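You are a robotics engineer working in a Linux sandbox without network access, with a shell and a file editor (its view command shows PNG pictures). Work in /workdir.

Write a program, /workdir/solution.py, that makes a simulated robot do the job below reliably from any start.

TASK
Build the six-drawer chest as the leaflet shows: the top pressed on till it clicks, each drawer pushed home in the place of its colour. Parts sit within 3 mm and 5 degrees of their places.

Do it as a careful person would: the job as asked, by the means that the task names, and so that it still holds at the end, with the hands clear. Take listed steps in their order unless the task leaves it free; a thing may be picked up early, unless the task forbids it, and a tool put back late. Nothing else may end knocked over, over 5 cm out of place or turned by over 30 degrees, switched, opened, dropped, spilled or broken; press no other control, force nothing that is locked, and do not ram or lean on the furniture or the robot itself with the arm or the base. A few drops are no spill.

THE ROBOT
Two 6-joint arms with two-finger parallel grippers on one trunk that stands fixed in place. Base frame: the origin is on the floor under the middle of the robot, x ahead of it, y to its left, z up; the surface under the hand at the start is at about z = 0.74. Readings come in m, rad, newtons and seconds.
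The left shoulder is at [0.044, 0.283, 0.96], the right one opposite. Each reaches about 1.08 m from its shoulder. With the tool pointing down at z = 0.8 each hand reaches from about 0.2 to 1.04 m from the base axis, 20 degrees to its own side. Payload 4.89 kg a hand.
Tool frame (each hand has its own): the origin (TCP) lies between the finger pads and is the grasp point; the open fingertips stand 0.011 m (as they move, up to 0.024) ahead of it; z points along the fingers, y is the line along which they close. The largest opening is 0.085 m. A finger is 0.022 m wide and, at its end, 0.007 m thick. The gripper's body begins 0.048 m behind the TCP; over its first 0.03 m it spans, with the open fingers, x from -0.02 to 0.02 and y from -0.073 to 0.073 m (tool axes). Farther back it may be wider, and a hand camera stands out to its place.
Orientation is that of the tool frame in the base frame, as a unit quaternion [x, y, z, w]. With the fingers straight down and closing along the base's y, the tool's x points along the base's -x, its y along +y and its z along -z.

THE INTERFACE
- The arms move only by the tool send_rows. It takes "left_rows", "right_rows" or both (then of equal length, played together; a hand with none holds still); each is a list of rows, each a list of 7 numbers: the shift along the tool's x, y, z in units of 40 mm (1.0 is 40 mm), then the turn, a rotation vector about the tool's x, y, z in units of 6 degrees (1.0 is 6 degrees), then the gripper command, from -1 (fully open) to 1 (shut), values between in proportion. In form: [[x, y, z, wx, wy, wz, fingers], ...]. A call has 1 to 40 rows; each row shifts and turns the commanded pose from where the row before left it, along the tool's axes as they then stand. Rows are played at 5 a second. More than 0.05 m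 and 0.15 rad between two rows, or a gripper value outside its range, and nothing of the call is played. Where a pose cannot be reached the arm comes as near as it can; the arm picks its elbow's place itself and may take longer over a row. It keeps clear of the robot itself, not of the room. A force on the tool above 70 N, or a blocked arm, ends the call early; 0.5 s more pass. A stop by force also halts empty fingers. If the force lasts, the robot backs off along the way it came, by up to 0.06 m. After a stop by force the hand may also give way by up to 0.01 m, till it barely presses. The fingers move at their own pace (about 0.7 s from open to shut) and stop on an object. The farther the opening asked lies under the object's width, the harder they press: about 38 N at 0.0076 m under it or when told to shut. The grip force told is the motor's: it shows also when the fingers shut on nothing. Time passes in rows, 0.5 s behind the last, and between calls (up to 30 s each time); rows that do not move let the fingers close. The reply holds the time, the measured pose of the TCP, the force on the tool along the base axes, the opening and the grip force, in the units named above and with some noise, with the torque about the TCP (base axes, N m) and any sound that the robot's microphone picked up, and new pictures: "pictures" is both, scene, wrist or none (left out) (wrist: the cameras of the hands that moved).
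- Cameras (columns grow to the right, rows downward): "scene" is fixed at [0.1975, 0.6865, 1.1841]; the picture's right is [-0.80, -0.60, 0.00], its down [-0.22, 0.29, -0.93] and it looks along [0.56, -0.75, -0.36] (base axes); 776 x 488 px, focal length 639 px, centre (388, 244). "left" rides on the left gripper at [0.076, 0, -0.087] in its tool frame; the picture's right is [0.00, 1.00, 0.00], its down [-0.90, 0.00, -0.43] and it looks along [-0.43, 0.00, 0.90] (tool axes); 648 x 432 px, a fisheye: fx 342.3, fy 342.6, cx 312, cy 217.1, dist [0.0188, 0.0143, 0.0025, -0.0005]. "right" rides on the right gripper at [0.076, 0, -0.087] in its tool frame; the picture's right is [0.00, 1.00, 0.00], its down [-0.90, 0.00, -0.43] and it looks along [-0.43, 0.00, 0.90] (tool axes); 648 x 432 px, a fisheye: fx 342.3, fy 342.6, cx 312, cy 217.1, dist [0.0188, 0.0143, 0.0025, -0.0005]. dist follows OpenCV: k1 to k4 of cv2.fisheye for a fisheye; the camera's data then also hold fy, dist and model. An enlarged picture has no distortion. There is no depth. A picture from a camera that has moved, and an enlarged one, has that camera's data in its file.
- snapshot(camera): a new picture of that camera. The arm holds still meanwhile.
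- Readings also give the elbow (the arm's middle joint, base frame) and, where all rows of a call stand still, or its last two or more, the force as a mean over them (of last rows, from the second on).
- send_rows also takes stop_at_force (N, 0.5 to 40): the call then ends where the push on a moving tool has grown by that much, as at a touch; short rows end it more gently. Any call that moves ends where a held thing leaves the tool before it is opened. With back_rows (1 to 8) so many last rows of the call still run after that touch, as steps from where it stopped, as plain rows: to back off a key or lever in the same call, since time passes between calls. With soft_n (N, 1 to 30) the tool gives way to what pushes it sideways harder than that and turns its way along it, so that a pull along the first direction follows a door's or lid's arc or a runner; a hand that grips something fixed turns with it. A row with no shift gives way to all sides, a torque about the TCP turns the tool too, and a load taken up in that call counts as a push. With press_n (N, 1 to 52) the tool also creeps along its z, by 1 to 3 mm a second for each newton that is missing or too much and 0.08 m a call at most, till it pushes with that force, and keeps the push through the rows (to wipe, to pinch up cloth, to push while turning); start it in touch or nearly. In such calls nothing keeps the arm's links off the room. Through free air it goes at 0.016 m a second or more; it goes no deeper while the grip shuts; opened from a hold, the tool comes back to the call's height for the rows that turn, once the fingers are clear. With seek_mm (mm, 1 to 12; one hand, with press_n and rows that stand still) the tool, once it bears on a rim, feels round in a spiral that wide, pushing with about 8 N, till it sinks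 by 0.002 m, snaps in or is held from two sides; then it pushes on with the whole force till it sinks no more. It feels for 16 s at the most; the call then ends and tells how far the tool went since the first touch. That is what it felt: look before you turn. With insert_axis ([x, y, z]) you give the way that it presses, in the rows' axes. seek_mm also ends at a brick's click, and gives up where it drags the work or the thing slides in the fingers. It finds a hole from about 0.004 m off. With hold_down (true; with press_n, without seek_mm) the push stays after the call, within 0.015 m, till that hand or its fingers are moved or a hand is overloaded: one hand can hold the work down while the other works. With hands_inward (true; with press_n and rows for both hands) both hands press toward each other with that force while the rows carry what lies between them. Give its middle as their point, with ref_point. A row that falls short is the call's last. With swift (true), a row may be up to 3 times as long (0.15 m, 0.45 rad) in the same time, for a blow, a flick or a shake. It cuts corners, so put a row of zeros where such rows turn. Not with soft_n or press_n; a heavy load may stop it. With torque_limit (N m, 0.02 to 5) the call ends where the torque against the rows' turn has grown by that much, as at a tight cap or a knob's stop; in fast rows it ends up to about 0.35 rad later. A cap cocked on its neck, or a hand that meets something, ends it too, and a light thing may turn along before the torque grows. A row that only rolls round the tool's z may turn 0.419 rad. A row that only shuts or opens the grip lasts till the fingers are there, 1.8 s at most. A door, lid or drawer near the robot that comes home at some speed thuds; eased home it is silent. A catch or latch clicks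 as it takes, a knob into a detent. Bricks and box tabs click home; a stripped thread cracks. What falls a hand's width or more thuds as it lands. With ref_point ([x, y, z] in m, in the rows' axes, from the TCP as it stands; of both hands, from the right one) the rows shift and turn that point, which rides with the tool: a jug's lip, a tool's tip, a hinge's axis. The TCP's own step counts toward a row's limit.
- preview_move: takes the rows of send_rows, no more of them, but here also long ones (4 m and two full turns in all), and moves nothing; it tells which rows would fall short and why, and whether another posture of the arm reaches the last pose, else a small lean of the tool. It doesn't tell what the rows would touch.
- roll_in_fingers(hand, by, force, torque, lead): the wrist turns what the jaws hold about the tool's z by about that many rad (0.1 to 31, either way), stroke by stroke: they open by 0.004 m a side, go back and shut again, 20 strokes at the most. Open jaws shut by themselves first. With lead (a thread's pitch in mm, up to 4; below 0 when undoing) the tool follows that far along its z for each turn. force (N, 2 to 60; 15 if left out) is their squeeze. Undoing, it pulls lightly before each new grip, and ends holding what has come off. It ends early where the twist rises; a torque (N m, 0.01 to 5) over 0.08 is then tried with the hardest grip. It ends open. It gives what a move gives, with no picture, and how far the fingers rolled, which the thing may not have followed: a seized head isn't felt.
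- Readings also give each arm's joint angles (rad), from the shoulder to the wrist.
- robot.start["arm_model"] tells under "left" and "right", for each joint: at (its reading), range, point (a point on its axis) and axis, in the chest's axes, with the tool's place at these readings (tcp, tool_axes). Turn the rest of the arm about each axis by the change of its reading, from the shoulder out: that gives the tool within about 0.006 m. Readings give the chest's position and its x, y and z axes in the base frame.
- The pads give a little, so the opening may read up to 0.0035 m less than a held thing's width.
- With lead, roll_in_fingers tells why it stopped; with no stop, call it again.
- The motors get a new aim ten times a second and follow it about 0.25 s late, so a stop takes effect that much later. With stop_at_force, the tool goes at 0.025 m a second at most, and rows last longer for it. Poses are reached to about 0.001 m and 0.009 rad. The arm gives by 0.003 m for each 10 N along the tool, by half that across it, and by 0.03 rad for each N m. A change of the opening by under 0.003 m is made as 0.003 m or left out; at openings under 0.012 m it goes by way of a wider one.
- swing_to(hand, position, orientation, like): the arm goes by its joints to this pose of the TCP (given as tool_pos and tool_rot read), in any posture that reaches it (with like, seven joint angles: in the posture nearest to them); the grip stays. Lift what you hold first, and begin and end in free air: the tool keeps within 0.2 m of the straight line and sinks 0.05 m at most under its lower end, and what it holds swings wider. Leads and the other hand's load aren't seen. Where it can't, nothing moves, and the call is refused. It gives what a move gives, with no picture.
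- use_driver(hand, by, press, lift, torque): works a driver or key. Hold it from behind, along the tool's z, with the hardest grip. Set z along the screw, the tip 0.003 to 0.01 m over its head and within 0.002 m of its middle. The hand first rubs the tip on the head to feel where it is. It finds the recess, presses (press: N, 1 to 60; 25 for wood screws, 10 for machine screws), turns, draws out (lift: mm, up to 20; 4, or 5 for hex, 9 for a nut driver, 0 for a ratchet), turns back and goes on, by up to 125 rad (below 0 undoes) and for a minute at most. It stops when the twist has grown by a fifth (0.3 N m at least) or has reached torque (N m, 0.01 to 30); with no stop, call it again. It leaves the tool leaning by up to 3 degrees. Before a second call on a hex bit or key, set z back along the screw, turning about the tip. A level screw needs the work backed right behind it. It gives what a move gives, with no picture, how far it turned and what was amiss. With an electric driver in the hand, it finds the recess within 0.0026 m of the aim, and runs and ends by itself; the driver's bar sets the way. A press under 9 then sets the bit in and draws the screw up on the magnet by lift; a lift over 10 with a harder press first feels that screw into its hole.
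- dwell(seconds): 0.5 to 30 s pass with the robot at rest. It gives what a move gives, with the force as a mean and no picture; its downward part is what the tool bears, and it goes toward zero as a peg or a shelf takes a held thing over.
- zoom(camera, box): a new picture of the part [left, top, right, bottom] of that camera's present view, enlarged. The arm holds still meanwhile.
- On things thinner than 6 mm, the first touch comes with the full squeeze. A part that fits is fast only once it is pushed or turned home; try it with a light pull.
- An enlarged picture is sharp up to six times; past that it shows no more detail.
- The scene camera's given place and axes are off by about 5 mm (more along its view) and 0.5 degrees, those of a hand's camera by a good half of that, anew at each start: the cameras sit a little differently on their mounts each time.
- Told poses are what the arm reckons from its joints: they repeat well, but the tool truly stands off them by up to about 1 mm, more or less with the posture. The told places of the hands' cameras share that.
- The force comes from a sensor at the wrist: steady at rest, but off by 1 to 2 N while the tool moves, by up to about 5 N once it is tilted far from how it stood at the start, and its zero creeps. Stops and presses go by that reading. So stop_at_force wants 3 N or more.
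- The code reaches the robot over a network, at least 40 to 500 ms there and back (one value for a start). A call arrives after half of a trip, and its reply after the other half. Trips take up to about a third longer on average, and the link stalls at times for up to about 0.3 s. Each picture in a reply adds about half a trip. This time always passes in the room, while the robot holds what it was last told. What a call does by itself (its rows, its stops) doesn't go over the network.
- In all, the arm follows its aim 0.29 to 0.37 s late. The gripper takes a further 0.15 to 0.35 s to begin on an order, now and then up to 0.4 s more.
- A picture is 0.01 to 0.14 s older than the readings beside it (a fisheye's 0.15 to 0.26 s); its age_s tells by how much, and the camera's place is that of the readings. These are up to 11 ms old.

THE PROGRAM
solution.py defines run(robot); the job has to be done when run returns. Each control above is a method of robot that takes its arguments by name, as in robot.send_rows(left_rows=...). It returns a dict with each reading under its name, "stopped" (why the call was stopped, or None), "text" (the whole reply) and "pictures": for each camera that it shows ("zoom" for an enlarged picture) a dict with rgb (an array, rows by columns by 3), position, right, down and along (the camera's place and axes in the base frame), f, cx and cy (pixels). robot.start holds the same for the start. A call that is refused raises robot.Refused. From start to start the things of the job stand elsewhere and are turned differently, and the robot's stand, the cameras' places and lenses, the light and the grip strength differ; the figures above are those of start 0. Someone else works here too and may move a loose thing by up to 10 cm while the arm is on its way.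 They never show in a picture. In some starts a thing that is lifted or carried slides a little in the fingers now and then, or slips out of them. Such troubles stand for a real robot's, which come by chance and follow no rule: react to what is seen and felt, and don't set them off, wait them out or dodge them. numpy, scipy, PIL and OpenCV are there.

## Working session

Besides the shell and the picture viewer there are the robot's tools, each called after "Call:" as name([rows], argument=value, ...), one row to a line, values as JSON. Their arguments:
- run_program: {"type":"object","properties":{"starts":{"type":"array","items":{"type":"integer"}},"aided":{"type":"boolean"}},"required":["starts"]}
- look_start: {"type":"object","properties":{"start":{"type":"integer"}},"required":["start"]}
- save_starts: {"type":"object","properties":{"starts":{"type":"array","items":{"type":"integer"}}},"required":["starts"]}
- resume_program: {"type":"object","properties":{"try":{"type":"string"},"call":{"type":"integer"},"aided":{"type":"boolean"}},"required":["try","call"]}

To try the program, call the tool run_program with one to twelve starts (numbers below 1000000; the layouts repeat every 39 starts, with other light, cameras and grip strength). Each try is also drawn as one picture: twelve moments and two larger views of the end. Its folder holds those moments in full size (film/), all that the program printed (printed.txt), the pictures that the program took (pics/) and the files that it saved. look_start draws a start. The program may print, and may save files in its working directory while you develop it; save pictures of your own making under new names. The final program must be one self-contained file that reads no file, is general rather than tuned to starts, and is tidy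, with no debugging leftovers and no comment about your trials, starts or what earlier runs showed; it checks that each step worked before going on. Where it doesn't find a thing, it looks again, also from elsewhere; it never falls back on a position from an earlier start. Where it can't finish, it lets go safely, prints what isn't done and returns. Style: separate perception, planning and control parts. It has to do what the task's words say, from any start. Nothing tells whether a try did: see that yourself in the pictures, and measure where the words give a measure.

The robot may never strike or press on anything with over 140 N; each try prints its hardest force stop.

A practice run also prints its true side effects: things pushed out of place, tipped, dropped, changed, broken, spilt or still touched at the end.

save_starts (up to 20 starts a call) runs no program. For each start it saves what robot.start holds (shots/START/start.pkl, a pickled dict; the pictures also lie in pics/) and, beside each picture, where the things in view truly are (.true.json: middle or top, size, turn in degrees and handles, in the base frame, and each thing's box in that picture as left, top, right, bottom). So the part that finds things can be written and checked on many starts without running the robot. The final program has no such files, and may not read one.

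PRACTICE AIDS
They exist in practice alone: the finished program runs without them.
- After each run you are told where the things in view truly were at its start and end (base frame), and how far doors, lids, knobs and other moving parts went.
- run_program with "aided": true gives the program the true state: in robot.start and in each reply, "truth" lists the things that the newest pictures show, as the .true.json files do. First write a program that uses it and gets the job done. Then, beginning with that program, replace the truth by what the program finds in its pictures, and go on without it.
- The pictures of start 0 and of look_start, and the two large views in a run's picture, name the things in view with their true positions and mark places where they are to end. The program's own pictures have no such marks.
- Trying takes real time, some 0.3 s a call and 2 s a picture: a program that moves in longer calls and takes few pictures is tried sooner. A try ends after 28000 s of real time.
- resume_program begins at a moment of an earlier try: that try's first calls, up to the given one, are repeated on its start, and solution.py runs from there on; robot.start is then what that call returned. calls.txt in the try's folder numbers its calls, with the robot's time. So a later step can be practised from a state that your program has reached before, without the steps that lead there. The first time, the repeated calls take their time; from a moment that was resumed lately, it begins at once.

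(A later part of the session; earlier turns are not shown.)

Call:
run_program(starts=[0,5,6,7,8,12,13,14,1])

```text
start 0: the program ran to its end; ended at 569 s after 253 calls; force stops 0; side effects: none; picture: runs/018_start0/film.png
truly, at the start (base frame, m): ribbed upright middle [0.85, 0.09, 0.811], turned -90.0 degrees; ribbed upright middle [0.85, 0.152, 0.811], turned -90.0 degrees; ribbed upright middle [0.85, 0.214, 0.811], turned -90.0 degrees; back sheet middle [0.83, 0.291, 0.811], turned 0.0 degrees; chest shelf middle [0.672, 0.052, 0.763], turned -90.0 degrees; chest shelf middle [0.672, 0.138, 0.763], turned -90.0 degrees; chest shelf middle [0.672, 0.224, 0.763], turned -90.0 degrees; chest shelf middle [0.672, 0.31, 0.763], turned -90.0 degrees; small yellow drawer middle [0.849, -0.312, 0.77], turned -90.0 degrees; small blue drawer middle [0.679, -0.22, 0.77], turned -90.0 degrees; small blue drawer middle [0.644, -0.493, 0.77], turned -84.0 degrees; small red drawer middle [0.849, -0.22, 0.77], turned -90.0 degrees; small red drawer middle [0.679, -0.404, 0.77], turned -90.0 degrees; small yellow drawer middle [0.679, -0.312, 0.77], turned -90.0 degrees; chest top middle [0.661, -0.07, 0.77], turned -90.0 degrees; chest frame middle [0.816, -0.07, 0.821], turned -90.0 degrees
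truly, at the end (base frame, m): ribbed upright middle [1.026, -0.065, 0.749], turned 173.0 degrees; ribbed upright middle [0.816, -0.137, 0.821], turned -90.0 degrees; ribbed upright middle [0.816, -0.07, 0.821], turned -90.0 degrees; back sheet middle [0.83, 0.291, 0.811], turned 0.0 degrees; chest shelf middle [0.672, 0.052, 0.763], turned -90.0 degrees; chest shelf middle [0.672, 0.138, 0.763], turned -90.0 degrees; chest shelf middle [0.672, 0.224, 0.763], turned -90.0 degrees; chest shelf middle [0.672, 0.31, 0.763], turned -90.0 degrees; small yellow drawer middle [0.849, -0.312, 0.77], turned -90.0 degrees; small blue drawer middle [0.679, -0.22, 0.77], turned -90.0 degrees; small blue drawer middle [0.644, -0.493, 0.77], turned -84.0 degrees; small red drawer middle [0.849, -0.22, 0.77], turned -90.0 degrees; small red drawer middle [0.679, -0.404, 0.77], turned -90.0 degrees; small yellow drawer middle [0.679, -0.312, 0.77], turned -90.0 degrees; chest top middle [0.661, -0.07, 0.77], turned -90.0 degrees
the right upright: the upright slipped out of the left hand
the left upright: no hand can take the part where it lies and bring it to its place
the left upright: no hand can take the part where it lies and bring it to its place
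the left upright: no hand can take the part where it lies and bring it to its place
the left upright: no hand can take the part where it lies and bring it to its place
the left upright: no hand can take the part where it lies and bring it to its place
the left upright: no hand can take the part where it lies and bring it to its place
Stopping: the left upright did not go in
Not done: the left upright, the back sheet, the top, the lower left shelf, the lower right shelf, the upper left shelf, the upper right shelf, the bottom left drawer, the bottom right drawer, the middle left drawer, the middle right drawer, the top left drawer, the top right drawer

start 5: the program ran to its end; ended at 1190 s after 570 calls; force stops 0; side effects: none; picture: runs/018_start5/film.png
truly, at the start (base frame, m): ribbed upright middle [0.9, 0.14, 0.811], turned -90.0 degrees; ribbed upright middle [0.9, 0.202, 0.811], turned -90.0 degrees; ribbed upright middle [0.9, 0.264, 0.811], turned -90.0 degrees; back sheet middle [0.88, 0.341, 0.811], turned 0.0 degrees; chest shelf middle [0.722, 0.102, 0.763], turned -90.0 degrees; chest shelf middle [0.722, 0.188, 0.763], turned -90.0 degrees; chest shelf middle [0.722, 0.274, 0.763], turned -90.0 degrees; chest shelf middle [0.722, 0.36, 0.763], turned -90.0 degrees; small yellow drawer middle [0.899, -0.262, 0.77], turned -90.0 degrees; small blue drawer middle [0.729, -0.17, 0.77], turned -90.0 degrees; small blue drawer middle [0.947, -0.408, 0.77], turned -8.0 degrees; small red drawer middle [0.875, -0.174, 0.77], turned 86.0 degrees; small red drawer middle [0.719, -0.407, 0.77], turned -23.0 degrees; small yellow drawer middle [0.693, -0.27, 0.77], turned 85.0 degrees; chest top middle [0.711, -0.02, 0.77],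 turned -90.0 degrees; chest kit board middle [0.805, -0.02, 0.758], turned -90.0 degrees
truly, at the end (base frame, m): ribbed upright middle [0.866, -0.086, 0.821], turned -90.0 degrees; ribbed upright middle [0.866, -0.021, 0.821], turned -90.0 degrees; ribbed upright middle [0.866, 0.045, 0.821], turned -90.0 degrees; back sheet middle [0.922, -0.02, 0.821], turned -90.0 degrees; chest shelf middle [0.864, 0.013, 0.799], turned -90.0 degrees; chest shelf middle [0.864, -0.053, 0.799], turned -90.0 degrees; chest shelf middle [0.863, 0.013, 0.84], turned -90.0 degrees; chest shelf middle [0.864, -0.054, 0.84], turned -90.0 degrees; small yellow drawer middle [0.852, 0.013, 0.78], turned -90.0 degrees; small blue drawer middle [0.853, -0.052, 0.78], turned -90.0 degrees; small blue drawer middle [0.852, 0.014, 0.821], turned -90.0 degrees; small red drawer middle [0.853, -0.053, 0.821], turned -90.0 degrees; small red drawer middle [0.852, 0.014, 0.862], turned -90.0 degrees; small yellow drawer middle [0.853, -0.052, 0.862], turned -90.0 degrees; chest top middle [0.867, -0.02, 0.9], turned -90.0 degrees
the middle upright: the upright slipped out of the left hand
The chest is built.

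start 6: the program ran to its end; ended at 460 s after 208 calls; force stops 0; side effects: none; picture: runs/018_start6/film.png
truly, at the start (base frame, m): ribbed upright middle [0.85, 0.14, 0.811], turned -90.0 degrees; ribbed upright middle [0.85, 0.202, 0.811], turned -90.0 degrees; ribbed upright middle [0.85, 0.264, 0.811], turned -90.0 degrees; back sheet middle [0.83, 0.341, 0.811], turned 0.0 degrees; chest shelf middle [0.672, 0.102, 0.763], turned -90.0 degrees; chest shelf middle [0.672, 0.188, 0.763], turned -90.0 degrees; chest shelf middle [0.672, 0.274, 0.763], turned -90.0 degrees; chest shelf middle [0.672, 0.36, 0.763], turned -90.0 degrees; small yellow drawer middle [0.828, -0.256, 0.77], turned -88.0 degrees; small blue drawer middle [0.679, -0.17, 0.77], turned -90.0 degrees; small blue drawer middle [0.8, -0.43, 0.77], turned 46.0 degrees; small red drawer middle [0.849, -0.17, 0.77], turned -90.0 degrees; small red drawer middle [0.645, -0.386, 0.77], turned -28.0 degrees; small yellow drawer middle [0.679, -0.262, 0.77], turned -90.0 degrees; chest top middle [0.661, -0.02, 0.77], turned -90.0 degrees
truly, at the end (base frame, m): ribbed upright middle [0.816, -0.087, 0.821], turned -90.0 degrees; ribbed upright middle [0.816, -0.02, 0.821], turned -90.0 degrees; ribbed upright middle [1.012, 0.07, 0.749], turned 119.0 degrees; back sheet middle [0.83, 0.341, 0.811], turned 0.0 degrees; chest shelf middle [0.672, 0.102, 0.763], turned -90.0 degrees; chest shelf middle [0.672, 0.188, 0.763], turned -90.0 degrees; chest shelf middle [0.672, 0.274, 0.763], turned -90.0 degrees; chest shelf middle [0.672, 0.36, 0.763], turned -90.0 degrees; small yellow drawer middle [0.828, -0.256, 0.77], turned -88.0 degrees; small blue drawer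 middle [0.679, -0.17, 0.77], turned -90.0 degrees; small blue drawer middle [0.8, -0.43, 0.77], turned 46.0 degrees; small red drawer middle [0.849, -0.17, 0.77], turned -90.0 degrees; small red drawer middle [0.645, -0.386, 0.77], turned -28.0 degrees; small yellow drawer middle [0.679, -0.262, 0.77], turned -90.0 degrees; chest top middle [0.661, -0.02, 0.77], turned -90.0 degrees
the left upright: the upright slipped out of the left hand
the left upright: no hand can take the part where it lies and bring it to its place
the left upright: no hand can take the part where it lies and bring it to its place
the left upright: no hand can take the part where it lies and bring it to its place
the left upright: no hand can take the part where it lies and bring it to its place
the left upright: no hand can take the part where it lies and bring it to its place
Stopping: the left upright did not go in
Not done: the left upright, the back sheet, the top, the lower left shelf, the lower right shelf, the upper left shelf, the upper right shelf, the bottom left drawer, the bottom right drawer, the middle left drawer, the middle right drawer, the top left drawer, the top right drawer

start 7: the program ran to its end; ended at 556 s after 218 calls; force stops 0; side effects: none; picture: runs/018_start7/film.png
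truly, at the start (base frame, m): ribbed upright middle [0.9, 0.09, 0.811], turned -90.0 degrees; ribbed upright middle [0.9, 0.152, 0.811], turned -90.0 degrees; ribbed upright middle [0.9, 0.214, 0.811], turned -90.0 degrees; back sheet middle [0.88, 0.291, 0.811], turned 0.0 degrees; chest shelf middle [0.722, 0.052, 0.763], turned -90.0 degrees; chest shelf middle [0.722, 0.138, 0.763], turned -90.0 degrees; chest shelf middle [0.722, 0.224, 0.763], turned -90.0 degrees; chest shelf middle [0.722, 0.31, 0.763], turned -90.0 degrees; small yellow drawer middle [0.899, -0.312, 0.77], turned -90.0 degrees; small blue drawer middle [0.729, -0.22, 0.77], turned -90.0 degrees; small blue drawer middle [0.9, -0.448, 0.77], turned -111.0 degrees; small red drawer middle [0.899, -0.22, 0.77], turned -90.0 degrees; small red drawer middle [0.671, -0.451, 0.77], turned 43.0 degrees; small yellow drawer middle [0.68, -0.327, 0.77], turned 89.0 degrees; chest top middle [0.711, -0.07, 0.77], turned -90.0 degrees
truly, at the end (base frame, m): ribbed upright middle [0.866, -0.136, 0.821], turned -90.0 degrees; ribbed upright middle [0.866, -0.07, 0.821], turned -90.0 degrees; ribbed upright middle [0.866, -0.004, 0.821], turned -90.0 degrees; back sheet middle [0.827, 0.214, 0.772], turned -10.0 degrees; chest shelf middle [0.722, 0.052, 0.763], turned -90.0 degrees; chest shelf middle [0.722, 0.138, 0.763], turned -90.0 degrees; chest shelf middle [0.722, 0.224, 0.763], turned -90.0 degrees; chest shelf middle [0.719, 0.318, 0.763], turned -91.0 degrees; small yellow drawer middle [0.899, -0.312, 0.77], turned -90.0 degrees; small blue drawer middle [0.729, -0.22, 0.77], turned -90.0 degrees; small blue drawer middle [0.9, -0.448, 0.77], turned -111.0 degrees; small red drawer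 middle [0.899, -0.22, 0.77], turned -90.0 degrees; small red drawer middle [0.671, -0.451, 0.77], turned 43.0 degrees; small yellow drawer middle [0.68, -0.327, 0.77], turned 89.0 degrees; chest top middle [0.711, -0.07, 0.77], turned -90.0 degrees
the back sheet: the back sheet slipped out of the left hand
the back sheet: no hand can take the part where it lies and bring it to its place
the back sheet: no hand can take the part where it lies and bring it to its place
the back sheet: no hand can take the part where it lies and bring it to its place
the back sheet: no hand can take the part where it lies and bring it to its place
the back sheet: no hand can take the part where it lies and bring it to its place
Stopping: the back sheet did not go in
Not done: the back sheet, the top, the lower left shelf, the lower right shelf, the upper left shelf, the upper right shelf, the bottom left drawer, the bottom right drawer, the middle left drawer, the middle right drawer, the top left drawer, the top right drawer

start 8: the program ran to its end; ended at 1520 s after 672 calls; force stops 0; side effects: none; picture: runs/018_start8/film.png
truly, at the start (base frame, m): ribbed upright middle [0.9, 0.14, 0.811], turned -90.0 degrees; ribbed upright middle [0.9, 0.202, 0.811], turned -90.0 degrees; ribbed upright middle [0.9, 0.264, 0.811], turned -90.0 degrees; back sheet middle [0.88, 0.341, 0.811], turned 0.0 degrees; chest shelf middle [0.722, 0.102, 0.763], turned -90.0 degrees; chest shelf middle [0.722, 0.188, 0.763], turned -90.0 degrees; chest shelf middle [0.722, 0.274, 0.763], turned -90.0 degrees; chest shelf middle [0.722, 0.36, 0.763], turned -90.0 degrees; small yellow drawer middle [0.899, -0.262, 0.77], turned -90.0 degrees; small blue drawer middle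 [0.729, -0.17, 0.77], turned -90.0 degrees; small blue drawer middle [0.882, -0.414, 0.77], turned -93.0 degrees; small red drawer middle [0.899, -0.17, 0.77], turned -90.0 degrees; small red drawer middle [0.69, -0.433, 0.77], turned 93.0 degrees; small yellow drawer middle [0.707, -0.312, 0.77], turned 103.0 degrees; chest top middle [0.711, -0.02, 0.77], turned -90.0 degrees
truly, at the end (base frame, m): ribbed upright middle [0.866, -0.086, 0.821], turned -90.0 degrees; ribbed upright middle [0.866, -0.02, 0.821], turned -90.0 degrees; ribbed upright middle [0.866, 0.045, 0.821], turned -90.0 degrees; back sheet middle [0.922, -0.02, 0.821], turned -90.0 degrees; chest shelf middle [0.864, 0.013, 0.799], turned -90.0 degrees; chest shelf middle [0.864, -0.054, 0.799], turned -90.0 degrees; chest shelf middle [0.863, 0.013, 0.84], turned -90.0 degrees; chest shelf middle [0.864, -0.053, 0.84], turned -90.0 degrees; small yellow drawer middle [0.853, 0.012, 0.78], turned -90.0 degrees; small blue drawer middle [0.853, -0.053, 0.78], turned -90.0 degrees; small blue drawer middle [0.852, 0.013, 0.821], turned -90.0 degrees; small red drawer middle [0.853, -0.053, 0.821], turned -90.0 degrees; small red drawer middle [0.853, 0.013, 0.862], turned -90.0 degrees; small yellow drawer middle [0.853, -0.052, 0.862], turned -90.0 degrees; chest top middle [0.867, -0.02, 0.9], turned -90.0 degrees
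the top: the top slipped out of the right hand
the lower right shelf: the shelf slipped out of the left hand
the top right drawer: the right hand did not close on the yellow drawer
The chest is built.

start 12: the program ran to its end; ended at 1024 s after 380 calls; force stops 0; side effects: none; picture: runs/018_start12/film.png
truly, at the start (base frame, m): ribbed upright middle [0.9, 0.04, 0.811], turned -90.0 degrees; ribbed upright middle [0.9, 0.102, 0.811], turned -90.0 degrees; ribbed upright middle [0.9, 0.164, 0.811], turned -90.0 degrees; back sheet middle [0.88, 0.241, 0.811], turned 0.0 degrees; chest shelf middle [0.722, 0.002, 0.763], turned -90.0 degrees; chest shelf middle [0.722, 0.088, 0.763], turned -90.0 degrees; chest shelf middle [0.722, 0.174, 0.763], turned -90.0 degrees; chest shelf middle [0.722, 0.26, 0.763], turned -90.0 degrees; small yellow drawer middle [0.897, -0.393, 0.77], turned -93.0 degrees; small blue drawer middle [0.73, -0.27, 0.77], turned -90.0 degrees; small blue drawer middle [0.926, -0.513, 0.77], turned 156.0 degrees; small red drawer middle [0.9, -0.27, 0.77], turned -90.0 degrees; small red drawer middle [0.747, -0.493, 0.77], turned -72.0 degrees; small yellow drawer middle [0.73, -0.362, 0.77], turned -90.0 degrees; chest top middle [0.711, -0.12, 0.77], turned -90.0 degrees; chest kit board middle [0.805, -0.12, 0.758], turned -90.0 degrees
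truly, at the end (base frame, m): ribbed upright middle [0.866, -0.186, 0.821], turned -90.0 degrees; ribbed upright middle [0.866, -0.054, 0.821], turned -90.0 degrees; back sheet middle [0.922, -0.119, 0.821], turned -90.0 degrees; chest shelf middle [0.722, -0.044, 0.754], turned -90.0 degrees; chest shelf middle [0.863, -0.087, 0.799], turned -90.0 degrees; chest shelf middle [0.864, -0.154, 0.799], turned -90.0 degrees; chest shelf middle [0.863, -0.087, 0.84], turned -90.0 degrees; small yellow drawer middle [0.897, -0.393, 0.77], turned -93.0 degrees; small blue drawer middle [0.73, -0.27, 0.77], turned -90.0 degrees; small blue drawer middle [0.926, -0.513, 0.77], turned 156.0 degrees; small red drawer middle [0.9, -0.27, 0.77], turned -90.0 degrees; small red drawer middle [0.747, -0.493, 0.77], turned -71.0 degrees; small yellow drawer middle [0.73, -0.362, 0.77], turned -90.0 degrees; chest top middle [0.867, -0.12, 0.9], turned -90.0 degrees
the lower left shelf: the shelf slipped out of the left hand
the upper right shelf: no hand can take the part where it lies and bring it to its place
the upper right shelf: no hand can take the part where it lies and bring it to its place
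the upper right shelf: no hand can take the part where it lies and bring it to its place
the upper right shelf: no hand can take the part where it lies and bring it to its place
the upper right shelf: no hand can take the part where it lies and bring it to its place
the upper right shelf: no hand can take the part where it lies and bring it to its place
Stopping: the upper right shelf did not go in
Not done: the upper right shelf, the bottom left drawer, the bottom right drawer, the middle left drawer, the middle right drawer, the top left drawer, the top right drawer

start 13: the program ran to its end; ended at 1358 s after 622 calls; force stops 0; side effects: none; picture: runs/018_start13/film.png
truly, at the start (base frame, m): ribbed upright middle [0.85, 0.14, 0.811], turned -90.0 degrees; ribbed upright middle [0.85, 0.202, 0.811], turned -90.0 degrees; ribbed upright middle [0.85, 0.264, 0.811], turned -90.0 degrees; back sheet middle [0.83, 0.341, 0.811], turned 0.0 degrees; chest shelf middle [0.672, 0.102, 0.763], turned -90.0 degrees; chest shelf middle [0.672, 0.188, 0.763], turned -90.0 degrees; chest shelf middle [0.672, 0.274, 0.763], turned -90.0 degrees; chest shelf middle [0.672, 0.36, 0.763], turned -90.0 degrees; small yellow drawer middle [0.849, -0.262, 0.77], turned -90.0 degrees; small blue drawer middle [0.679, -0.17, 0.77], turned -90.0 degrees; small blue drawer middle [0.876, -0.406, 0.77], turned 6.0 degrees; small red drawer middle [0.849, -0.17, 0.77], turned -90.0 degrees; small red drawer middle [0.733, -0.372, 0.77], turned -134.0 degrees; small yellow drawer middle [0.679, -0.262, 0.77], turned -90.0 degrees; chest top middle [0.661, -0.02, 0.77], turned -90.0 degrees; chest frame middle [0.816, -0.02, 0.821], turned -90.0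 degrees
truly, at the end (base frame, m): ribbed upright middle [0.816, -0.086, 0.821], turned -90.0 degrees; ribbed upright middle [0.816, -0.02, 0.821], turned -90.0 degrees; ribbed upright middle [0.815, 0.045, 0.821], turned -90.0 degrees; back sheet middle [0.873, -0.02, 0.821], turned -90.0 degrees; chest shelf middle [0.814, 0.013, 0.799], turned -90.0 degrees; chest shelf middle [0.814, -0.054, 0.799], turned -90.0 degrees; chest shelf middle [0.814, 0.013, 0.84], turned -90.0 degrees; chest shelf middle [0.814, -0.053, 0.84], turned -90.0 degrees; small yellow drawer middle [0.803, -0.052, 0.862], turned -90.0 degrees; small blue drawer middle [0.803, -0.053, 0.78], turned -90.0 degrees; small blue drawer middle [0.803, 0.012, 0.821], turned -90.0 degrees; small red drawer middle [0.803, 0.013, 0.862], turned -90.0 degrees; small red drawer middle [0.803, -0.053, 0.821], turned -90.0 degrees; small yellow drawer middle [0.803, 0.013, 0.78], turned -90.0 degrees; chest top middle [0.817, -0.02, 0.9], turned -90.0 degrees
the top: the top slipped out of the right hand at its place
the top: the top is not seen in its place
the bottom left drawer: the yellow drawer slipped out of the right hand
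the top left drawer: the red drawer slipped out of the right hand
The chest is built.

start 14: the program ran to its end; ended at 888 s after 377 calls; force stops 0; side effects: none; picture: runs/018_start14/film.png
truly, at the start (base frame, m): ribbed upright middle [0.85, 0.09, 0.811], turned -90.0 degrees; ribbed upright middle [0.85, 0.152, 0.811], turned -90.0 degrees; ribbed upright middle [0.85, 0.214, 0.811], turned -90.0 degrees; back sheet middle [0.83, 0.291, 0.811], turned 0.0 degrees; chest shelf middle [0.672, 0.052, 0.763], turned -90.0 degrees; chest shelf middle [0.672, 0.138, 0.763], turned -90.0 degrees; chest shelf middle [0.672, 0.224, 0.763], turned -90.0 degrees; chest shelf middle [0.672, 0.31, 0.763], turned -90.0 degrees; small yellow drawer middle [0.849, -0.312, 0.77], turned -90.0 degrees; small blue drawer middle [0.679, -0.22, 0.77], turned -90.0 degrees; small blue drawer middle [0.876, -0.446, 0.77], turned 12.0 degrees; small red drawer middle [0.849, -0.22, 0.77], turned -90.0 degrees; small red drawer middle [0.673, -0.437, 0.77], turned 92.0 degrees; small yellow drawer middle [0.648, -0.357, 0.77], turned 90.0 degrees; chest top middle [0.661, -0.07, 0.77], turned -90.0 degrees; chest kit board middle [0.755, -0.07, 0.758], turned -90.0 degrees
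truly, at the end (base frame, m): ribbed upright middle [0.816, -0.136, 0.821], turned -90.0 degrees; ribbed upright middle [0.815, -0.07, 0.821], turned -90.0 degrees; ribbed upright middle [0.816, -0.005, 0.821], turned -90.0 degrees; back sheet middle [0.872, -0.07, 0.821], turned -90.0 degrees; chest shelf middle [0.813, -0.037, 0.799], turned -90.0 degrees; chest shelf middle [0.813, -0.103, 0.799], turned -91.0 degrees; chest shelf middle [0.596, -0.069, 0.754], turned 151.0 degrees; chest shelf middle [0.672, 0.31, 0.763], turned -90.0 degrees; small yellow drawer middle [0.849, -0.312, 0.77], turned -90.0 degrees; small blue drawer middle [0.679, -0.22, 0.77], turned -90.0 degrees; small blue drawer middle [0.876, -0.446, 0.77], turned 12.0 degrees; small red drawer middle [0.849, -0.22, 0.77], turned -90.0 degrees; small red drawer middle [0.673, -0.437, 0.77], turned 92.0 degrees; small yellow drawer middle [0.649, -0.357, 0.77], turned 90.0 degrees; chest top middle [0.817, -0.07, 0.9], turned -90.0 degrees
the lower right shelf: the shelf slipped out of the left hand
the upper left shelf: the shelf slipped out of the left hand
the upper left shelf: the right arm fell short by 10 mm
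the upper left shelf: the left arm has no free way to [683.  64. 964.]
the upper left shelf: the right arm fell short by 12 mm
the upper left shelf: the right arm fell short by 15 mm
the upper left shelf: the right arm fell short by 18 mm
Stopping: the upper left shelf did not go in
On withdrawing: the right arm fell short by 21 mm
LEANT 373 ['the right forearm leant on something, up to 77 N', 'hardest press of base, trunk or arm so far: 76 N', 'stopped in row 14 (right hand): the arm was blocked (forearm on something outside); the commanded pose is now the measured one']
Not done: the upper left shelf, the upper right shelf, the bottom left drawer, the bottom right drawer, the middle left drawer, the middle right drawer, the top left drawer, the top right drawer

start 1: the program ran to its end; ended at 1979 s after 766 calls; force stops 0; side effects: none; picture: runs/018_start1/film.png
truly, at the start (base frame, m): ribbed upright middle [0.9, 0.04, 0.811], turned -90.0 degrees; ribbed upright middle [0.9, 0.102, 0.811], turned -90.0 degrees; ribbed upright middle [0.9, 0.164, 0.811], turned -90.0 degrees; back sheet middle [0.88, 0.241, 0.811], turned 0.0 degrees; chest shelf middle [0.722, 0.002, 0.763], turned -90.0 degrees; chest shelf middle [0.722, 0.088, 0.763], turned -90.0 degrees; chest shelf middle [0.722, 0.174, 0.763], turned -90.0 degrees; chest shelf middle [0.722, 0.26, 0.763], turned -90.0 degrees; small yellow drawer middle [0.899, -0.362, 0.77], turned -90.0 degrees; small blue drawer middle [0.687, -0.287, 0.77], turned 90.0 degrees; small blue drawer middle [0.894, -0.494, 0.77], turned -96.0 degrees; small red drawer middle [0.899, -0.27, 0.77], turned -90.0 degrees; small red drawer middle [0.684, -0.489, 0.77], turned 53.0 degrees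; small yellow drawer middle [0.729, -0.362, 0.77], turned -90.0 degrees; chest top middle [0.676, -0.14, 0.77], turned 100.0 degrees; chest kit board middle [0.805, -0.12, 0.758], turned -90.0 degrees
truly, at the end (base frame, m): ribbed upright middle [0.866, -0.186, 0.821], turned -90.0 degrees; ribbed upright middle [0.866, -0.12, 0.821], turned -90.0 degrees; ribbed upright middle [0.866, -0.054, 0.821], turned -90.0 degrees; back sheet middle [0.922, -0.12, 0.821], turned -90.0 degrees; chest shelf middle [0.863, -0.087, 0.799], turned -90.0 degrees; chest shelf middle [0.863, -0.154, 0.799], turned -90.0 degrees; chest shelf middle [0.864, -0.088, 0.84], turned -90.0 degrees; chest shelf middle [0.863, -0.154, 0.84], turned -90.0 degrees; small yellow drawer middle [0.683, -0.149, 0.767], turned 88.0 degrees; small blue drawer middle [0.852, -0.087, 0.821], turned -90.0 degrees; small blue drawer middle [0.852, -0.153, 0.78], turned -90.0 degrees; small red drawer middle [0.852, -0.087, 0.862], turned -90.0 degrees; small red drawer middle [0.852, -0.153, 0.821], turned -90.0 degrees; small yellow drawer middle [0.852, -0.086, 0.78], turned -90.0 degrees; chest top middle [0.867, -0.12, 0.9], turned -90.0 degrees
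the lower right shelf: the shelf slipped out of the left hand
the upper right shelf: the shelf slipped out of the left hand
the upper right shelf: the shelf slipped out of the left hand
the bottom left drawer: the yellow drawer slipped out of the right hand
The chest is built.
```

```bash
cd /workdir; tail -75 runs/018_start1/log.txt | cut -c1-210
```

```text
[2490] STEP the top right drawer yellow
[2490]   eases []
[2490]   eases [-41.6, -41.6, -0.1, -0.1]
[2491]   eases 5.812478764808724
[2491]   eases 5.151535265115398
[2496]   still there yellow drawer 0.86 (8.65 0.50 -0.59 | 0.00 0.00 -0.04)
[2509]     fits [0.83]
[2509]   gauge yellow drawer 0.83 moved (-0.16 0.13 0.14 | 0.52 0.12 0.21) frame (866.09 -119.58 753.07 | 0.00 -0.00 0.04)
[2509]         part in frame (73.54 -242.71 54.11 | 0.06 -0.22 178.68)
[2530]     fits [0.78, 0.7, 0.78, 0.7, 0.29, 0.73]
[2530]   gauge yellow drawer 0.78 moved (-1.45 -0.03 0.28 | -0.31 2.90 -0.13) frame (866.09 -119.58 753.07 | 0.00 -0.00 0.04)
[2530]         part in frame (-213.81 -9.87 25.84 | -0.14 2.79 -0.17)
[2534]   settled after 1 [[-0.12, 0.33, -0.57], [-0.0, 0.03, -0.38]]
[2541]   eases [4.1, 4.1, 4.1, 4.1]
[2550]   still there yellow drawer 0.71 (-2.11 0.18 -0.41 | 0.00 -0.00 -0.04)
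[2565]     fits [0.33, 0.86]
[2565]   gauge yellow drawer 0.86 moved (15.65 0.13 -16.11 | 0.05 23.11 -0.34) frame (865.91 -119.61 752.63 | 0.00 -0.00 0.07)
[2565]         part in frame (-198.37 -9.88 38.53 | -0.16 23.11 -0.66)
[2565] CHECKPOINT call 698 t=None fetched
[2573]     fits [0.84]
[2573]   gauge yellow drawer 0.84 moved (0.02 -0.13 0.20 | -0.08 1.50 0.09) frame (867.60 -119.12 752.65 | 0.00 -0.00 -0.01)
[2573]         part in frame (-199.24 -33.85 112.96 | -0.31 11.50 0.07)
[2578]   settled after 2 [[-0.07, -0.17, -0.57], [-0.07, 0.31, -0.47]]
[2588]     #704 t=1817 right [ 743.3 -151.9  890.1] err [0. 0. 0.] [0. 0. 0.] F [-1.4  1.8 -0.7] T [-0.11, -0.31, -0.19] gap 54.1 | stopped in row 36 (right hand): the force on the tool changed by as much as wa
[2588]   slid True (-45.83 -0.01 3.15 | -0.18 -0.23 0.16) [-1.4  1.8 -0.7]
[2597]     fits [0.86]
[2597]   gauge yellow drawer 0.86 moved (0.96 0.09 0.69 | 0.08 0.42 0.05) frame (866.02 -119.73 751.88 | 0.00 -0.00 0.08)
[2597]         part in frame (-194.77 -32.22 95.59 | -0.10 0.30 0.12)
[2602]   settled after 2 [[0.08, -0.36, -0.36], [0.08, -0.28, -0.09]]
[2610]     #709 t=1836 right [ 740.  -152.6  887.9] err [0. 0. 0.] [0. 0. 0.] F [-1.4  2.1 -1.6] T [-0.13, -0.33, -0.2] gap 54.1 | stopped in row 36 (right hand): the force on the tool changed by as much as was
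[2610]   slid True (-46.27 0.26 2.59 | 0.15 -0.32 -0.14) [-1.4  2.1 -1.6]
[2617]     fits [0.86]
[2617]   gauge yellow drawer 0.86 moved (-0.70 -0.07 0.75 | -0.06 0.63 0.15) frame (865.87 -119.88 750.74 | 0.00 -0.00 -0.33)
[2617]         part in frame (-196.95 -34.73 96.13 | 0.08 0.47 0.41)
[2620]   settled after 1 [[0.06, 0.07, 0.21], [0.06, 0.2, -0.04]]
[2628]     #713 t=1852 right [ 739.3 -152.   886.9] err [0. 0. 0.] [0. 0. 0.] F [-1.3  2.3 -1.4] T [-0.13, -0.23, -0.24] gap 54.1 | stopped in row 36 (right hand): the force on the tool changed by as much as wa
[2628]   slid True (-46.87 0.09 3.67 | 0.12 -0.30 0.05) [-1.3  2.3 -1.4]
[2636]     fits [0.76, 0.65, 0.65, 0.8]
[2636]   gauge yellow drawer 0.8 moved (-8.72 -0.07 -0.41 | 0.16 -2.43 -0.37) frame (866.20 -119.56 751.61 | 0.00 -0.00 0.08)
[2636]         part in frame (-207.50 -32.05 94.73 | 0.24 -2.73 -0.63)
[2650]   settled after 5 [[-0.33, -0.42, -0.45], [-0.33, 0.11, -0.7]]
[2658]     #721 t=1876 right [ 729.4 -152.   885.5] err [0. 0. 0.] [0. 0. 0.] F [-2.1  1.7 -0.2] T [-0.12, -0.35, -0.18] gap 54.1 | stopped in row 29 (right hand): the force on the tool changed by as much as wa
[2658]   slid True (-67.78 0.41 0.57 | -0.06 -0.33 0.00) [-2.1  1.7 -0.2]
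[2667]     fits [0.44, 0.84]
[2667]   gauge yellow drawer 0.84 moved (8.73 -0.03 -1.88 | -0.09 1.73 0.17) frame (866.63 -119.44 753.10 | 0.00 -0.00 0.12)
[2667]         part in frame (-188.91 -33.12 89.88 | -0.16 2.02 0.13)
[2674]   settled after 2 [[0.12, -0.47, 0.02], [0.12, -0.2, -0.37]]
[2684]   slid False (-43.14 0.52 2.71 | -0.06 -0.13 -0.07) [-3.74  1.75  0.11]
[2686]     #727 t=1897 right [ 744.6 -151.8  890.3] err [0. 0. 0.] [0. 0. 0.] F [-4.7  1.8  1.9] T [-0.05, -0.41, -0.17] gap 54.1 | stopped in row 3 (right hand): the force on the tool changed by as much as was
[2696]     fits [0.38, 0.58, 0.35, 0.57, 0.57, 0.33, 0.37, 0.34, 0.37, 0.37]
[2696]   seat yellow drawer 0.58 (2.00 0.33 1.42 | -0.00 0.96 -0.16) frame (865.91 -119.74 752.62 | 0.00 -0.00 0.18)
[2702]     fits [0.56, 0.52, 0.51, 0.41, 0.59, 0.6, 0.56, 0.4, 0.41, 0.41]
[2702]   seat yellow drawer 0.6 (-32.94 1.43 1.87 | 1.19 0.62 1.13) frame (866.80 -120.24 751.97 | 0.00 -0.00 0.11)
[2708]     fits [0.35, 0.52, 0.69, 0.6, 0.52, 0.4, 0.34, 0.34, 0.29, 0.27]
[2708]   seat yellow drawer 0.69 (1.75 -1.59 1.82 | -0.33 0.97 -0.02) frame (866.34 -119.71 752.26 | 0.00 -0.00 0.04)
[2708] CHECKPOINT call 735 t=None placed
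[2713]     fits [1.0]
[2713]   seat yellow drawer 1.0 (-0.94 0.31 0.32 | -0.01 0.43 0.23) frame (866.29 -119.64 753.26 | 0.00 -0.00 0.05)
[2716]     fits [1.0]
[2716]   seat blue drawer 1.0 (-0.88 -0.25 0.84 | -0.03 0.60 -0.06) frame (866.55 -119.79 752.95 | 0.00 -0.00 0.30)
[2724]     fits [0.98]
[2724]   seat blue drawer 0.98 (-2.01 0.56 2.00 | -0.02 0.55 -0.06) frame (867.48 -119.99 751.74 | -0.00 -0.00 0.05)
[2732]     #746 t=1937 left [764.8 -86.7 834.5] err [0. 0. 0.] [0. 0. 0.] F [0.1 0.  0.6] T [-0.05, 0.09, -0.01] gap 0.0 | stopped in row 5 (left hand): the force on the tool changed by as much as was asked; th
[2732]   pushed True [0.3 0.2 0.1] [0.1 0.  0.6]
[2740]     fits [1.0]
[2741]   seat blue drawer 1.0 (-1.42 0.52 2.17 | -0.06 0.66 -0.04) frame (867.32 -119.86 751.77 | -0.00 -0.00 0.08)
[2749]     fits [1.0]
[2749]   seat red drawer 1.0 (-1.10 -0.11 1.37 | 0.08 -0.29 0.07) frame (866.73 -119.81 751.64 | 0.00 -0.00 0.19)
[2752]     fits [0.99]
[2752]   seat red drawer 0.99 (0.01 0.47 -0.08 | 0.05 -0.38 0.20) frame (865.88 -119.63 752.94 | 0.00 -0.00 0.05)
[2757]     fits [0.56, 0.56, 0.61, 0.59, 0.6, 0.39, 0.39, 0.35, 0.44, 0.28]
[2757]   seat yellow drawer 0.61 (-17.58 -0.06 -0.15 | -0.18 -0.93 -0.24) frame (866.81 -119.75 752.27 | 0.00 -0.00 0.15)
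[2767]   pushed False [ 0.  -0.9 -0.3] [-1.51  0.66 -0.59]
[2775]     fits [0.83]
[2775]   seat yellow drawer 0.83 (2.07 1.76 1.49 | 0.13 0.79 -0.14) frame (866.43 -120.03 752.38 | 0.00 -0.00 0.20)
```

View /workdir/runs/018_start1/film.png

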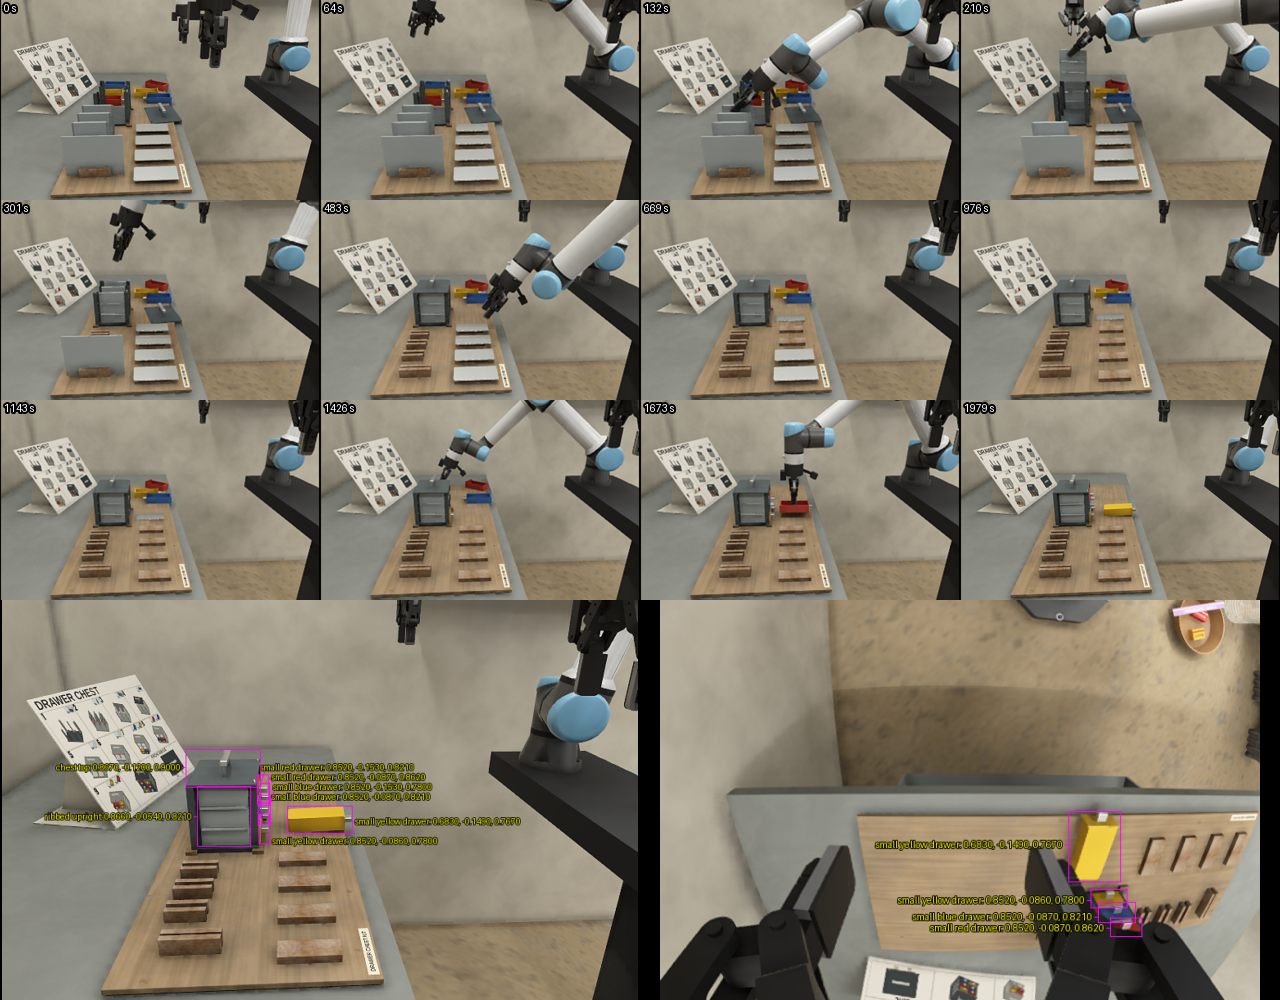

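```bash
cd /workdir; ls; wc -l src/*.py; ls runs | tail -30
```

```text
dev
pics
runs
shots
solution.py
src
start0
    68 src/dbg.py
   158 src/p0_geometry.py
   219 src/p1_shapes.py
   551 src/p2_perception.py
   418 src/p3_planning.py
   139 src/p4_control.py
   225 src/p5_job.py
   256 src/p6_handle.py
   273 src/p7_build.py
  2307 total
015_start6
015_start7
015_start8
015_start9
016_start1
016_start10
016_start11
016_start2
016_start3
016_start4
016_start9
017_start0
017_start12
017_start13
017_start14
017_start15
017_start16
017_start5
017_start6
017_start7
017_start8
018_start0
018_start1
018_start12
018_start13
018_start14
018_start5
018_start6
018_start7
018_start8
```

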